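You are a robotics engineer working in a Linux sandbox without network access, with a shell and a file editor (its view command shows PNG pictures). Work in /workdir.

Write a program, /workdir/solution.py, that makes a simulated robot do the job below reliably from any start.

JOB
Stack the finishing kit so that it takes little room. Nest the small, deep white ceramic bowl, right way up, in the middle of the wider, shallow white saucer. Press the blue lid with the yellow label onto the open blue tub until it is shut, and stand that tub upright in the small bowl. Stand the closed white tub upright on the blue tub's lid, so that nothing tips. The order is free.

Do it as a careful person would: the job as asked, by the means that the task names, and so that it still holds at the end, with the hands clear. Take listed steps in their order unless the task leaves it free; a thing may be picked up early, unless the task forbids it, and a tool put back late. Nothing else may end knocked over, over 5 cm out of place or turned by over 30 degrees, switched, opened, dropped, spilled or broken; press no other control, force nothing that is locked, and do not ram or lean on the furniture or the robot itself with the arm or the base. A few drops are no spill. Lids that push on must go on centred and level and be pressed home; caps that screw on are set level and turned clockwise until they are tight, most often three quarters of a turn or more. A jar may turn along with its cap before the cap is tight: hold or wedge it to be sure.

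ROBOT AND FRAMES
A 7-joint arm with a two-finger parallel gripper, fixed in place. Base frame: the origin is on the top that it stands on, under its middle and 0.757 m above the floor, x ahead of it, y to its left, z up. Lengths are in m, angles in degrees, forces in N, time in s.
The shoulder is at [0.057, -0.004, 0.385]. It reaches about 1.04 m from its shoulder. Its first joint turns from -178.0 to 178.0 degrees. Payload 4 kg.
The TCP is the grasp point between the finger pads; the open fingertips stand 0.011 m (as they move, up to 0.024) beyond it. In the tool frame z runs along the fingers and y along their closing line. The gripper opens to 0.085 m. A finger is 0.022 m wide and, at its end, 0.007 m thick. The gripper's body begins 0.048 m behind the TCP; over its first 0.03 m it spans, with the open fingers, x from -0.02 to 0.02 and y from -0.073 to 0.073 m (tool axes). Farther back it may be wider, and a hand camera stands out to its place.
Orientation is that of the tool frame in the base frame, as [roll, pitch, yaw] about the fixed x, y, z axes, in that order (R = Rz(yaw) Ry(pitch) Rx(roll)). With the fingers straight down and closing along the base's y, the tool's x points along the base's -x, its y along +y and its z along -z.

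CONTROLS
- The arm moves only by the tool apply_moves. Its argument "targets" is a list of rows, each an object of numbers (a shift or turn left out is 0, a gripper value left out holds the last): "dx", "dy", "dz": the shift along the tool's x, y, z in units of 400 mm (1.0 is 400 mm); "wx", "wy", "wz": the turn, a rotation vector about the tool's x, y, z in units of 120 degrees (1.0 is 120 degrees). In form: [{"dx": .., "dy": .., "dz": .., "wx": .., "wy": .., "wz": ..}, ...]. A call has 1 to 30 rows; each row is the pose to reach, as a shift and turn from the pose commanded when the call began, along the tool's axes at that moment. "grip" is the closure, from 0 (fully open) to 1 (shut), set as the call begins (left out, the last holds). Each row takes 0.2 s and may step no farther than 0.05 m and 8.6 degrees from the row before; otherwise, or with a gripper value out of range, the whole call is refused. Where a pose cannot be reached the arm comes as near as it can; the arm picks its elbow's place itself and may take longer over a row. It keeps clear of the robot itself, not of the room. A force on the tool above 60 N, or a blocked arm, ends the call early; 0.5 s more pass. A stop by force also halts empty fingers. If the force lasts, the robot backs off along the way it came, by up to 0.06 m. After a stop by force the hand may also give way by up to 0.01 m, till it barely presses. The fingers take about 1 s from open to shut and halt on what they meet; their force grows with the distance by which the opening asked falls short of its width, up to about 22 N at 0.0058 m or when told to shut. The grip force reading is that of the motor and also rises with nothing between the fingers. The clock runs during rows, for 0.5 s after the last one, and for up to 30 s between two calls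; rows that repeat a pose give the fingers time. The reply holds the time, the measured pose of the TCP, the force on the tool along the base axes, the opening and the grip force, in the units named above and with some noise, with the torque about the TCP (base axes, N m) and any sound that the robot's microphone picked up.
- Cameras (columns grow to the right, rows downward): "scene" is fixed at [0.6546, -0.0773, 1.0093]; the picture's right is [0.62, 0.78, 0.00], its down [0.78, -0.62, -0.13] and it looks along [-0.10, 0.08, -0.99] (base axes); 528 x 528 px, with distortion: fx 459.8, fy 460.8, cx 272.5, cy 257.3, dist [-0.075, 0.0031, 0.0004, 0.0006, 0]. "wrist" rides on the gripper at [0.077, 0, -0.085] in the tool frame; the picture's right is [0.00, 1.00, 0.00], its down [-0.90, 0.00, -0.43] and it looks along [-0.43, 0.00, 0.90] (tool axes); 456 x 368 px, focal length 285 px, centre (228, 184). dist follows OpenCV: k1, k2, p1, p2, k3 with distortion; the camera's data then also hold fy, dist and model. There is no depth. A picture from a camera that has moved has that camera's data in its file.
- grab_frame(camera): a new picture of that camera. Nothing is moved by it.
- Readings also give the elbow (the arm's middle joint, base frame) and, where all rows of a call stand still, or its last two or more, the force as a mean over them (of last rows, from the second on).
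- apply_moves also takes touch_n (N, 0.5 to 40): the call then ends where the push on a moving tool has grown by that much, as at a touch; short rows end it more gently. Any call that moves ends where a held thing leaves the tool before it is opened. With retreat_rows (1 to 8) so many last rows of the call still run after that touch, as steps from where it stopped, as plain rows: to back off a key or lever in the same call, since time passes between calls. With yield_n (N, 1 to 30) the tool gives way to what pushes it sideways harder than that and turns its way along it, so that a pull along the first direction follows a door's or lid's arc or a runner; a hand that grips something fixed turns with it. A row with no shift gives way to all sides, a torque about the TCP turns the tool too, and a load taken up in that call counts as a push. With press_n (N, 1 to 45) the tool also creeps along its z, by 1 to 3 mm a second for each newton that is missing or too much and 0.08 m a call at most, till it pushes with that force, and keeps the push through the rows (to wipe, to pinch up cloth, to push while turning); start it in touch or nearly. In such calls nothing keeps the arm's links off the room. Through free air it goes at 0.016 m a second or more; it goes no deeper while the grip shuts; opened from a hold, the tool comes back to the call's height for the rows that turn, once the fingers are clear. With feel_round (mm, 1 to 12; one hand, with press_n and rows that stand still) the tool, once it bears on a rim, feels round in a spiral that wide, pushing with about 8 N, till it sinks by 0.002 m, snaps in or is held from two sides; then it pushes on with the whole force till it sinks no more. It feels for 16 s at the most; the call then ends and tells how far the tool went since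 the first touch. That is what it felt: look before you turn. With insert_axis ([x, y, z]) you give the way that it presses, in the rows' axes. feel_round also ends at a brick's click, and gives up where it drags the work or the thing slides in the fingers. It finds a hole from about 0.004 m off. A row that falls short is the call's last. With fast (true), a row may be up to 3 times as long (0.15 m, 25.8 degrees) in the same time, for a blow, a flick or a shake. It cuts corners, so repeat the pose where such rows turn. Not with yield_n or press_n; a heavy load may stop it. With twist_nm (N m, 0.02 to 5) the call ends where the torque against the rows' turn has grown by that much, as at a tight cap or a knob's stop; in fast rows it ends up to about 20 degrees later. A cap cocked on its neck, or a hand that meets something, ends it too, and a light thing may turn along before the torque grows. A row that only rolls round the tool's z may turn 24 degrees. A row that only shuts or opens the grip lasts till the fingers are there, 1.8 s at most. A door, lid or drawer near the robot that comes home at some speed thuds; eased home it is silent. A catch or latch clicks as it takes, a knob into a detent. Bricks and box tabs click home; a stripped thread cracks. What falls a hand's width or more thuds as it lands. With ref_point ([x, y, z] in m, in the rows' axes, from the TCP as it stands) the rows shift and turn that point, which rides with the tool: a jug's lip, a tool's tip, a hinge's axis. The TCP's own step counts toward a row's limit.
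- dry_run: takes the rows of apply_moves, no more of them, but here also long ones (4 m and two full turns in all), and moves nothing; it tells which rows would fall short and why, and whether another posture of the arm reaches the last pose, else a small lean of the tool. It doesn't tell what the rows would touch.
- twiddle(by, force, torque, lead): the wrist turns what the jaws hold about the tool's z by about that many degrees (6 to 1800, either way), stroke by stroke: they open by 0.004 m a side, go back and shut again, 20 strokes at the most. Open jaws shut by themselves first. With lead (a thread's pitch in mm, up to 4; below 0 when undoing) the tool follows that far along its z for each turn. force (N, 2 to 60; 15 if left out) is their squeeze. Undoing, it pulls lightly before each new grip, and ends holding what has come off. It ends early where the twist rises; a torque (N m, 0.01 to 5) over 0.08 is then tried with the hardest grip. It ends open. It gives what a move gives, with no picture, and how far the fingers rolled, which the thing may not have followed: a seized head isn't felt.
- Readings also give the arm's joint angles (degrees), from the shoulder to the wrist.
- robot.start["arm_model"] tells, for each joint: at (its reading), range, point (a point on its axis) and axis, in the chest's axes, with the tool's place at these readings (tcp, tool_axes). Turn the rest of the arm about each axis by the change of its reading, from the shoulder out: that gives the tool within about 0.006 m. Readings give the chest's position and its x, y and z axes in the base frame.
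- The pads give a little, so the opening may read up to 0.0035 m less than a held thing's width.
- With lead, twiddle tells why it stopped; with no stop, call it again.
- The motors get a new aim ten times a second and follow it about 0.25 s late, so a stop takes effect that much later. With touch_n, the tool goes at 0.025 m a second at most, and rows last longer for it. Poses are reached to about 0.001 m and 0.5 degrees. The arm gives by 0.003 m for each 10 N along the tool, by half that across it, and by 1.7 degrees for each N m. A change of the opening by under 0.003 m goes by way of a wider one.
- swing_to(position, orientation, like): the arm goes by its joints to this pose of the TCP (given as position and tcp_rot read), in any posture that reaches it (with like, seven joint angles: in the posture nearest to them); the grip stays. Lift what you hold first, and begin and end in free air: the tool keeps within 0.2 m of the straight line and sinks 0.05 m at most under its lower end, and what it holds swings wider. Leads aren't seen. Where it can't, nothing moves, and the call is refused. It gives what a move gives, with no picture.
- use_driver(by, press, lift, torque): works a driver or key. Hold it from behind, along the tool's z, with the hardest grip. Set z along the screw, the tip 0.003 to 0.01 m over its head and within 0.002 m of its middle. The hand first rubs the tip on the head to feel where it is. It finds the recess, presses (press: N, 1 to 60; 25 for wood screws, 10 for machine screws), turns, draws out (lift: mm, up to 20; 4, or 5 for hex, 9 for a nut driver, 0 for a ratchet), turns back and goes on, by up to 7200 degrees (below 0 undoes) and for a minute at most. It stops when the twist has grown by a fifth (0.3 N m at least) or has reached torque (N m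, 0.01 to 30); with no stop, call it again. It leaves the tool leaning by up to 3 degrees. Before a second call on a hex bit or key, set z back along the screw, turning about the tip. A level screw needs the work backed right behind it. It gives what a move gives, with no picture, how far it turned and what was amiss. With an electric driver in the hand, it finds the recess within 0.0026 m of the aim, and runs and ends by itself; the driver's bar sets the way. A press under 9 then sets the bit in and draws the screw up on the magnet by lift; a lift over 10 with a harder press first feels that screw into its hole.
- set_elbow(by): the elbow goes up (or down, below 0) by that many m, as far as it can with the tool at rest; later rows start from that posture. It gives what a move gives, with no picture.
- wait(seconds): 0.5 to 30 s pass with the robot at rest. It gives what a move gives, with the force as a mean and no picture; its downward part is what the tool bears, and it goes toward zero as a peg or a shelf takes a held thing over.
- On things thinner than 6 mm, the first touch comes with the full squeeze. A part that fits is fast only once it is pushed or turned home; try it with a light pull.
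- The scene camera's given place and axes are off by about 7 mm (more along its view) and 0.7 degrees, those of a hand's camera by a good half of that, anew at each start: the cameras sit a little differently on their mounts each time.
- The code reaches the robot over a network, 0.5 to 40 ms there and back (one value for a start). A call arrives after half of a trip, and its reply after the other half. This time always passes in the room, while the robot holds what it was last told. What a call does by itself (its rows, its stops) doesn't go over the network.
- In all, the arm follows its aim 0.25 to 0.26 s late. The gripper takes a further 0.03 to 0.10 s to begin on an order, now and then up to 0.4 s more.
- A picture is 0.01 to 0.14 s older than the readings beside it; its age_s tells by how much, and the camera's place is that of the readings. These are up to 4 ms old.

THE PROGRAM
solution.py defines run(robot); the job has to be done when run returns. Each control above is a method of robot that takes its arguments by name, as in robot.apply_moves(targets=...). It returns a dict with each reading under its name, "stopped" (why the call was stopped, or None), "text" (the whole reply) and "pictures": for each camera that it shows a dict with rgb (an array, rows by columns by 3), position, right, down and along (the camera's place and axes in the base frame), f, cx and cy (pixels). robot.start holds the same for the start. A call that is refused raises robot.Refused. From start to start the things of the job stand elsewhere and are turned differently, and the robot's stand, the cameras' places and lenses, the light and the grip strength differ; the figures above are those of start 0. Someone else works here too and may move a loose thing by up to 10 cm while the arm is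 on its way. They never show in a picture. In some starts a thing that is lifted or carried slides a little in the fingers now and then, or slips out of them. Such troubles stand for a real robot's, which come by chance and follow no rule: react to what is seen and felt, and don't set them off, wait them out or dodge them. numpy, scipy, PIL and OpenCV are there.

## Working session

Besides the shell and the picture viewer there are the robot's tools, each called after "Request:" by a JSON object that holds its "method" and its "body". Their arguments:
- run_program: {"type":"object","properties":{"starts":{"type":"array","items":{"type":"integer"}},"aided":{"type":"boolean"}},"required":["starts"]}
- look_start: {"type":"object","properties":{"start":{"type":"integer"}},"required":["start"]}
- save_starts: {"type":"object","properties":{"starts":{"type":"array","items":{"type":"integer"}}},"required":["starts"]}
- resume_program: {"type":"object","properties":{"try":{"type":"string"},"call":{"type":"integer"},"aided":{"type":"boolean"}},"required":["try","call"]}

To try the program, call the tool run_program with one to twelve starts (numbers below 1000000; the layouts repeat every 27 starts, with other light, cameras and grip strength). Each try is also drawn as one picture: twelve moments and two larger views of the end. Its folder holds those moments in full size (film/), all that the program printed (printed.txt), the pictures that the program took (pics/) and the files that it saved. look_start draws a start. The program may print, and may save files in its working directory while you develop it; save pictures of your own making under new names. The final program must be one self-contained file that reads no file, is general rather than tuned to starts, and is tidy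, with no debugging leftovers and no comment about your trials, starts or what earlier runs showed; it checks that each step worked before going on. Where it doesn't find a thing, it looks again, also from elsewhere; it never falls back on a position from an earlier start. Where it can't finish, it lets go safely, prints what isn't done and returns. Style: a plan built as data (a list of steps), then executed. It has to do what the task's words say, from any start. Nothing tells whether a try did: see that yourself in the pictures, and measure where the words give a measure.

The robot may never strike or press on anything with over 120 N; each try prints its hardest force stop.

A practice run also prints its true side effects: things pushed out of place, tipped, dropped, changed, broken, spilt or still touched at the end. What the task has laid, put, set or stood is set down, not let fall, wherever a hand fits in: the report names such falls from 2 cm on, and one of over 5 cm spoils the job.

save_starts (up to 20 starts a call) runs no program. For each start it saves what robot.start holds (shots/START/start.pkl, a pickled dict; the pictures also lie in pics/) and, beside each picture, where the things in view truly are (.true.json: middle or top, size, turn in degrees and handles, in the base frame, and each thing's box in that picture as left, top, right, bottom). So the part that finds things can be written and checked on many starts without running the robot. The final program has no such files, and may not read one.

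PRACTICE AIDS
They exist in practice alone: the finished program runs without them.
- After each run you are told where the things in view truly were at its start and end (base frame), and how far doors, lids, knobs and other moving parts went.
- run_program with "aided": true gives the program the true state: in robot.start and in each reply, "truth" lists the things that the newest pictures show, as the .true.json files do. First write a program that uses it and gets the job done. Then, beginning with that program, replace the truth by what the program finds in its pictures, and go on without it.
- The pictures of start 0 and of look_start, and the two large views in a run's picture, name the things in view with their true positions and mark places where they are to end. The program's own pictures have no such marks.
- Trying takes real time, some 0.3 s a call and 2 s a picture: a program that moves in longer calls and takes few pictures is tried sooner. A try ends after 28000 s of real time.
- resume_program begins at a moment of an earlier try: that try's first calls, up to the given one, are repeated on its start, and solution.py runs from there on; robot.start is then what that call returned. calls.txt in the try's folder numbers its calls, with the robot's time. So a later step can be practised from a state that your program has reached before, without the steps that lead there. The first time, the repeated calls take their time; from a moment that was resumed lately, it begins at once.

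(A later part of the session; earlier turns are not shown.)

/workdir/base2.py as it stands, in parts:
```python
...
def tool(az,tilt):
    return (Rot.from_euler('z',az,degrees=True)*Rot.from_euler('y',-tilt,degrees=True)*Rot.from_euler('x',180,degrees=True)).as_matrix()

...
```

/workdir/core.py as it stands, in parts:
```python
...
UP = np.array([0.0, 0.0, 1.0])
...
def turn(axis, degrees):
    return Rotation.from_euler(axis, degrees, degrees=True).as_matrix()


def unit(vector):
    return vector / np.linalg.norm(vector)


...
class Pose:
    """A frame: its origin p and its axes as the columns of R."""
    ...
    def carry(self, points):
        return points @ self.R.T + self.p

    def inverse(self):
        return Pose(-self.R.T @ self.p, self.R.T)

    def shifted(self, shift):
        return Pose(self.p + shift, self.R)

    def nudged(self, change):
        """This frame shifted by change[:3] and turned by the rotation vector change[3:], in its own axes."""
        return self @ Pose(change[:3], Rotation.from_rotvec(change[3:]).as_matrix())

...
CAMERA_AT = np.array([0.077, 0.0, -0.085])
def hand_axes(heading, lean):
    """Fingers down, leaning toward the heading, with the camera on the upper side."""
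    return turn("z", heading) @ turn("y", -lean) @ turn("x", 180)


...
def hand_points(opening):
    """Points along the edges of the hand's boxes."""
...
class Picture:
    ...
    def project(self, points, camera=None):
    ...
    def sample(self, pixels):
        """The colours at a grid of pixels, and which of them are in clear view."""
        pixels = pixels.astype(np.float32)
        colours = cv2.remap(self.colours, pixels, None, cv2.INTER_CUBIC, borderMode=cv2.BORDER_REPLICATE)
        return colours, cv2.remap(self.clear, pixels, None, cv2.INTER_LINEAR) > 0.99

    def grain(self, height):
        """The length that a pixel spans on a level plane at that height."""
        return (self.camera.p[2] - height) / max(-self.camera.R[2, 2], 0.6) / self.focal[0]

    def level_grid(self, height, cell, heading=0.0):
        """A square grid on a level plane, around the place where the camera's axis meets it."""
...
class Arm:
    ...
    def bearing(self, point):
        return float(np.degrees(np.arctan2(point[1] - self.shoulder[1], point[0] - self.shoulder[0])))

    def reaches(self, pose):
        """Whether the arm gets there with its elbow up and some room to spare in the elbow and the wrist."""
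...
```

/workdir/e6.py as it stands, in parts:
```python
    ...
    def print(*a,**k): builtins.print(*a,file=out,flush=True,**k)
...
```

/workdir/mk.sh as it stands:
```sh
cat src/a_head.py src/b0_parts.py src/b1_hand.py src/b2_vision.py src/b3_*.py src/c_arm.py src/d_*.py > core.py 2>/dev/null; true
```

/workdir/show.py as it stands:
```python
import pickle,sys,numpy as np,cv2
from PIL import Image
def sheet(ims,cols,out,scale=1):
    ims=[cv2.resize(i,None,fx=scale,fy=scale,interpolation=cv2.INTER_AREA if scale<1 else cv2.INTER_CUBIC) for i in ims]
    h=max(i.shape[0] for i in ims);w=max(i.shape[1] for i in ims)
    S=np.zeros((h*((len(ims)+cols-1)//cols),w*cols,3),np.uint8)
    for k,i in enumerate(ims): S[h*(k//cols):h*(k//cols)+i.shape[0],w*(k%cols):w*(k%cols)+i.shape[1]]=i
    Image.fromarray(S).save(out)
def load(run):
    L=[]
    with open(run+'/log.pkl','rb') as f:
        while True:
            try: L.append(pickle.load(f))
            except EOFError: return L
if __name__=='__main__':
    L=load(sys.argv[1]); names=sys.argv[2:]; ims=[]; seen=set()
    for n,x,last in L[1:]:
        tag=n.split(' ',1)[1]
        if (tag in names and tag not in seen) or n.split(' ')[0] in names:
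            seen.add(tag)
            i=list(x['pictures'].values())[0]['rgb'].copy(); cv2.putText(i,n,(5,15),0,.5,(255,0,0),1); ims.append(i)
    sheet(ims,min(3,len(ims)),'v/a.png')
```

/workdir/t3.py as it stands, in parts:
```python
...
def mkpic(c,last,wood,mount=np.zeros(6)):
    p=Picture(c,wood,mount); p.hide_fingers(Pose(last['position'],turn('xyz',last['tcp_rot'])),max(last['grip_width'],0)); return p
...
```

View /workdir/v/a.png

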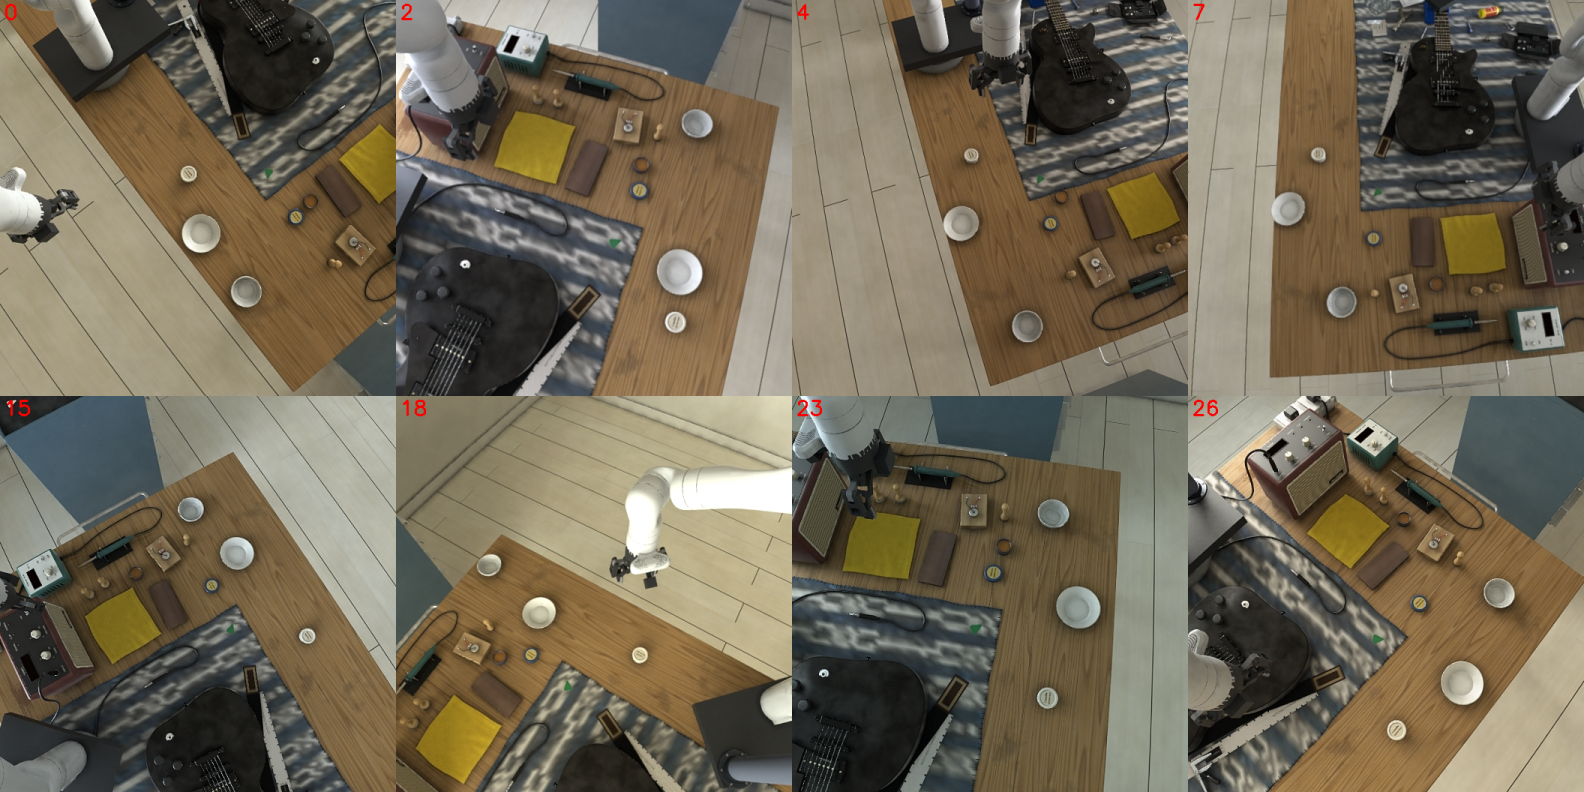

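```bash
cd /workdir; cat > src/b3_relief.py <<'EOF'

# ---------------------------------------------------------------- what stands on the bench

def stereo_points(left, right, table):
    """Points on whatever shows in two pictures that were taken side by side at one height."""
    base = right.camera.p - left.camera.p
    cell, width = left.grain(table), np.hypot(*base[:2])
    grid = left.level_grid(table, cell, np.degrees(np.arctan2(base[1], base[0])))
    views, masks = [], []
    for picture in (left, right):
        colours, clear = picture.sample(picture.project(grid))
        view = cv2.GaussianBlur(colours[..., 0], (0, 0), 0.7)
        view = (view - cv2.GaussianBlur(view, (0, 0), 8)) * 400 + 128
        views.append(np.pad(np.where(clear, view, 128).clip(0, 255).astype(np.uint8), ((0, 0), (112, 48)), constant_values=128))
        masks.append(cv2.erode(clear.astype(np.uint8), np.ones((9, 9))) > 0)
    matcher = cv2.StereoSGBM_create(-48, 160, 5, P1=300, P2=2000, disp12MaxDiff=1, preFilterCap=63, uniquenessRatio=25,
                                    speckleWindowSize=80, speckleRange=1, mode=cv2.STEREO_SGBM_MODE_HH)
    shift = matcher.compute(*views)[:, 112:-48] / 16
    rows, columns = np.nonzero(masks[0] & (shift > -48))
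    shift = shift[rows, columns]
    seen_twice = masks[1][rows, np.clip(columns - np.round(shift).astype(int), 0, len(grid) - 1)]
    share = np.maximum(shift * cell, -0.8 * width) / (width + np.maximum(shift * cell, -0.8 * width))
    ground = grid[rows, columns]
    return (ground + share[:, None] * (left.camera.p - ground))[seen_twice]
EOF
sh mk.sh; cat > t9.py <<'EOF'
from t3 import *
import pickle
OBS=pickle.load(open('v/obs.pkl','rb')); M=pickle.load(open('v/mounts.pkl','rb')); ims=[]
for a,b in zip(OBS,OBS[1:]):
    if 'view' in a[1] and a[0] in (1,2,4) and a[2] in ('tub','bowl','wax','saucer'):
        P=[mkpic(o[3],o[5],o[6],M[o[0],:6]) for o in (a,b)]; t=time.time(); z=round(a[4][2],3)
        X=stereo_points(*P,z); dt=time.time()-t
        px=np.round(P[0].project(X)).astype(int); H=np.zeros((368,456,3),np.uint8)
        col=cv2.applyColorMap(np.clip((X[:,2]-z+.01)/.1*255,0,255).astype(np.uint8)[:,None],cv2.COLORMAP_TURBO)[:,0,::-1]; col[X[:,2]>.1]=255
        H[px[:,1].clip(0,367),px[:,0].clip(0,455)]=col
        ims+=[a[3]['rgb'],H]
print(dt); sheet(ims,6,'v/a.png',.6)
EOF
python3 t9.py
```

```text
0.5621984004974365
```

View /workdir/v/a.png

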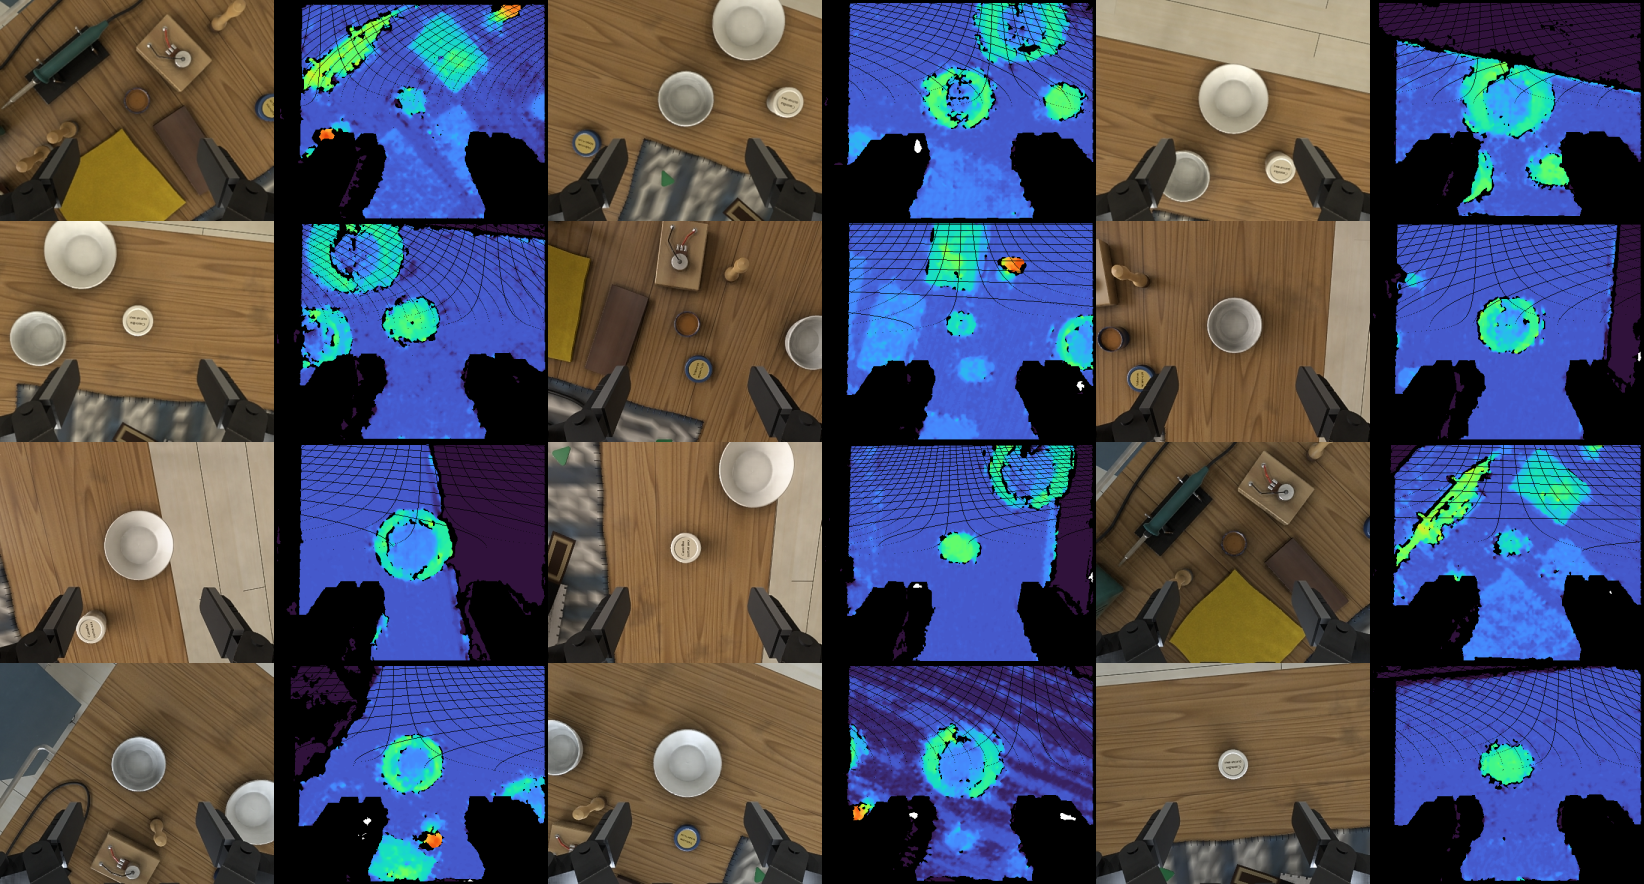

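```bash
cd /workdir; cat runs/007_*/trace.txt runs/008*/trace.txt runs/009*/trace.txt | grep -o "\['.*" | sed 's/[0-9.]\+/N/g' | sort | uniq -c | sort -rn | cut -c1-330 | head -12; grep -B2 -A3 "down lid" runs/007_start3/trace.txt | cut -c1-200
cat > t10.py <<'EOF'
from core import *
class A(Arm):
    def __init__(s): s.shoulder=np.array([.06,0,.385])
arm=A()
LOOK=np.array([[0,1,0],[-.902,0,-.431],[-.431,0,.902]]).T
def view(pt,d,lean0=21,swing=0,roll=0,slant=(0,-.06)):
    for lean in sorted(range(0,66,3),key=lambda a:abs(a-lean0)):
        R=hand_axes(arm.bearing(pt)+swing,lean)@turn('z',roll)
        P=Pose(pt-R@(CAMERA_AT+d*LOOK@unit(np.r_[slant,1])),R)
        if arm.reaches(P): return P
def pix(tool,mount,X):
    l=(tool@Pose(CAMERA_AT,LOOK)).nudged(mount).inverse().carry(X); return 285*l[:2]/l[2]
def test(V):
  for r in (.45,.63,.73,.83,.9):
    X=np.array([.06+r,0,.01]); T=[view(X,*v) for v in V]; T=[t for t in T if t is not None]
    f=lambda v:np.concatenate([pix(t,v[:6],X+v[6:]) for t in T])
    J=np.array([(f(e*1e-6)-f(e*0))/1e-6 for e in np.eye(9)]).T/.2
    C=np.linalg.inv(J.T@J+np.diag(1/np.array([.004,.004,.006,.007,.007,.007,.1,.1,.005])**2))
    def est(v,tool,Y):
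        u=pix(tool,np.zeros(6),Y); c=(tool@Pose(CAMERA_AT,LOOK)).nudged(v[:6]); ray=c.R@np.r_[u/285,1]; return (c.p+ray*(Y[2]+v[8]-c.p[2])/ray[2])[:2]
    g=Pose([0,0,.02],hand_axes(0,0))
    def e(v): a=est(v,g,np.array([0,0,.01])); return np.r_[a,est(v,g.shifted(UP*.03),np.array([.052,0,.02]))-a,v[8]]
    G=np.array([(e(k*1e-6)-e(k*0))/1e-6 for k in np.eye(9)]).T
    print(r,len(T),'abs/rel/z mm',(np.sqrt(np.diag(G@C@G.T))*1000).round(2),'low %.3f'%min(t.carry(hand_points(.085))[:,2].min() for t in T))
test([(.29,21,0,0),(.16,0,0,0),(.18,0,0,-80),(.2,55,0,-40,(.4,-.2)),(.17,60,0,0,(0,-.3)),(.2,55,0,40,(-.4,-.2)),(.18,0,0,80)])
print()
test([(.29,21,0,0),(.17,0,0,0,(0,-.3)),(.2,10,0,-80,(.4,-.2)),(.2,50,0,-60,(-.3,-.2)),(.18,55,0,0,(0,0)),(.2,50,0,60,(.3,-.2)),(.2,10,0,80,(-.4,-.2))])
print()
test([(.29,21,0,0),(.17,0,0,0,(0,-.3)),(.2,20,0,-80,(.4,-.2)),(.2,50,-50,0,(-.4,-.2)),(.18,55,0,0,(0,0)),(.2,50,50,0,(.4,-.2)),(.2,20,0,80,(-.4,-.2))])
EOF
python3 t10.py
```

```text
      4 ['heard: snap', "stopped in row N: the force on the tool changed by as much as was asked; the commanded pose now lies on the row's line, as far along as the tool got"]
      3 ['stopped in row N: the held thing left the tool; the commanded pose is now the measured one']
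      2 ['out of reach, approached as far as the arm can: row N (row N: joint N at its end (N is at the shoulder); short by N m and N degrees)']
89 apply t128.3 [0.7876, 0.2109, 0.0535] F [-0.2, 0.6, 0.0] w 0.048 28.9  q [19, 80, 19, 27, -20, 65, 5] 
90 apply t130.5 [0.7868, 0.2107, 0.0406] F [0.4, 0.6, -0.5] w 0.048 28.9 {'touch_n': 2.0} q [19, 81, 19, 27, -20, 64, 5] ["stopped in row 8: the force on the tool changed by as much as was asked; the 
91 pic wrist down lid
92 apply t134.8 [0.7893, 0.2121, 0.0394] F [0.0, 0.7, 1.7] w 0.048 28.7 {'touch_n': 18} q [19, 82, 19, 26, -20, 65, 5] ['heard: snap', "stopped in row 19: the force on the tool changed by as much as w
93 pic wrist pressed
94 apply t137.0 [0.7883, 0.2114, 0.0389] F [-0.6, 0.0, 0.3] w 0.054 0.0 {'grip': 0.3661971830985915} q [19, 82, 19, 24, -20, 66, 5] 
0.45 7 abs/rel/z mm [0.2  0.14 0.19 0.07 0.57] low 0.059
0.63 7 abs/rel/z mm [0.17 0.14 0.19 0.07 0.18] low -0.030
0.73 7 abs/rel/z mm [0.17 0.14 0.19 0.07 0.18] low -0.030
0.83 7 abs/rel/z mm [0.18 0.14 0.21 0.07 0.23] low -0.030
0.9 7 abs/rel/z mm [0.19 0.14 0.23 0.07 0.29] low -0.030

0.45 7 abs/rel/z mm [0.18 0.18 0.15 0.05 0.42] low 0.066
0.63 7 abs/rel/z mm [0.21 0.18 0.16 0.05 0.19] low 0.040
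0.73 7 abs/rel/z mm [0.21 0.18 0.16 0.05 0.19] low 0.040
0.83 7 abs/rel/z mm [0.24 0.18 0.18 0.05 0.24] low 0.040
0.9 7 abs/rel/z mm [0.26 0.18 0.2  0.05 0.32] low 0.040

0.45 7 abs/rel/z mm [0.17 0.18 0.14 0.07 0.13] low 0.030
0.63 7 abs/rel/z mm [0.18 0.18 0.15 0.07 0.12] low 0.030
0.73 7 abs/rel/z mm [0.18 0.18 0.15 0.07 0.12] low 0.030
0.83 7 abs/rel/z mm [0.19 0.18 0.15 0.07 0.14] low 0.030
0.9 7 abs/rel/z mm [0.2  0.18 0.16 0.07 0.16] low 0.030
```

```bash
cd /workdir; grep -B3 -A2 "out of reach" runs/007_*/trace.txt runs/008*/trace.txt runs/009*/trace.txt | cut -c1-330; python3 - <<'EOF'
from show import load
for n,x,last in load('runs/007_start3')[1:]:
    if n.endswith(('down lid','pressed')): print(repr(last['stopped']))
for n,x,last in load('runs/007_start15')[1:]:
    if 'lost' in n: print(repr(last['stopped']))
print(list(last.keys()))
EOF
```

```text
runs/009_start44/trace.txt-72 apply t120.5 [0.8307, -0.008, 0.0409] F [-0.5, 0.9, 0.0] w 0.0223 0.0  q [0, 84, -18, 23, 30, 65, 35] 
runs/009_start44/trace.txt-73 apply t122.6 [0.8307, -0.008, 0.0409] F [0.3, -0.3, 0.0] w 0.0 27.1 {'grip': 1.0} q [0, 84, -18, 23, 30, 65, 35] 
runs/009_start44/trace.txt-74 pic wrist closed bowl
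runs/009_start44/trace.txt:75 apply t123.9 [0.8489, -0.0129, 0.05] F [0.4, 0.4, -0.7] w 0.0 26.8  q [2, 92, -18, 1, 28, 76, 43] ['out of reach, approached as far as the arm can: row 4 (row 4: joint 4 at its end (1 is at the shoulder); short by 0.017 m and 0.0 degrees)']
runs/009_start44/trace.txt-76 apply t125.3 [0.8489, -0.0122, 0.0501] F [0.5, -0.6, -0.6] w 0.0 27.3  q [2, 92, -18, 1, 28, 76, 42] 
runs/009_start44/trace.txt-77 pic wrist lost bowl
--
runs/009_start47/trace.txt-78 apply t129.7 [0.9359, 0.0187, 0.0431] F [0.5, -0.1, 0.1] w 0.0216 0.1  q [-3, 87, -19, 22, 20, 40, 28] 
runs/009_start47/trace.txt-79 apply t131.9 [0.9359, 0.0188, 0.0431] F [0.0, -0.6, 0.8] w 0.0 20.9 {'grip': 1.0} q [-3, 87, -19, 22, 20, 40, 28] 
runs/009_start47/trace.txt-80 pic wrist closed bowl
runs/009_start47/trace.txt:81 apply t133.7 [0.9505, 0.0641, 0.0613] F [0.6, -0.6, -0.1] w 0.0 20.7  q [3, 94, -19, 2, 18, 52, 28] ['out of reach, approached as far as the arm can: row 5 (row 5: joint 4 at its end (1 is at the shoulder); short by 0.007 m and 0.0 degrees)']
runs/009_start47/trace.txt-82 apply t135.1 [0.9506, 0.0637, 0.0615] F [0.2, 0.8, -0.3] w 0.0 20.5  q [3, 94, -19, 2, 18, 52, 28] 
runs/009_start47/trace.txt-83 pic wrist lost bowl
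"stopped in row 8: the force on the tool changed by as much as was asked; the commanded pose now lies on the row's line, as far along as the tool got"
"stopped in row 19: the force on the tool changed by as much as was asked; the commanded pose now lies on the row's line, as far along as the tool got"
'stopped in row 14: the held thing left the tool; the commanded pose is now the measured one'
None
['stopped', 'text', 'clock', 'position', 'tcp_rot', 'wrist_force', 'mean force', 'ft_torque', 'grip_width', 'finger_force', 'joint angles', 'elbow', "joints allow a turn about the tool's z of", 'chest position', 'chest axes', 'truth', 'pictures']
```

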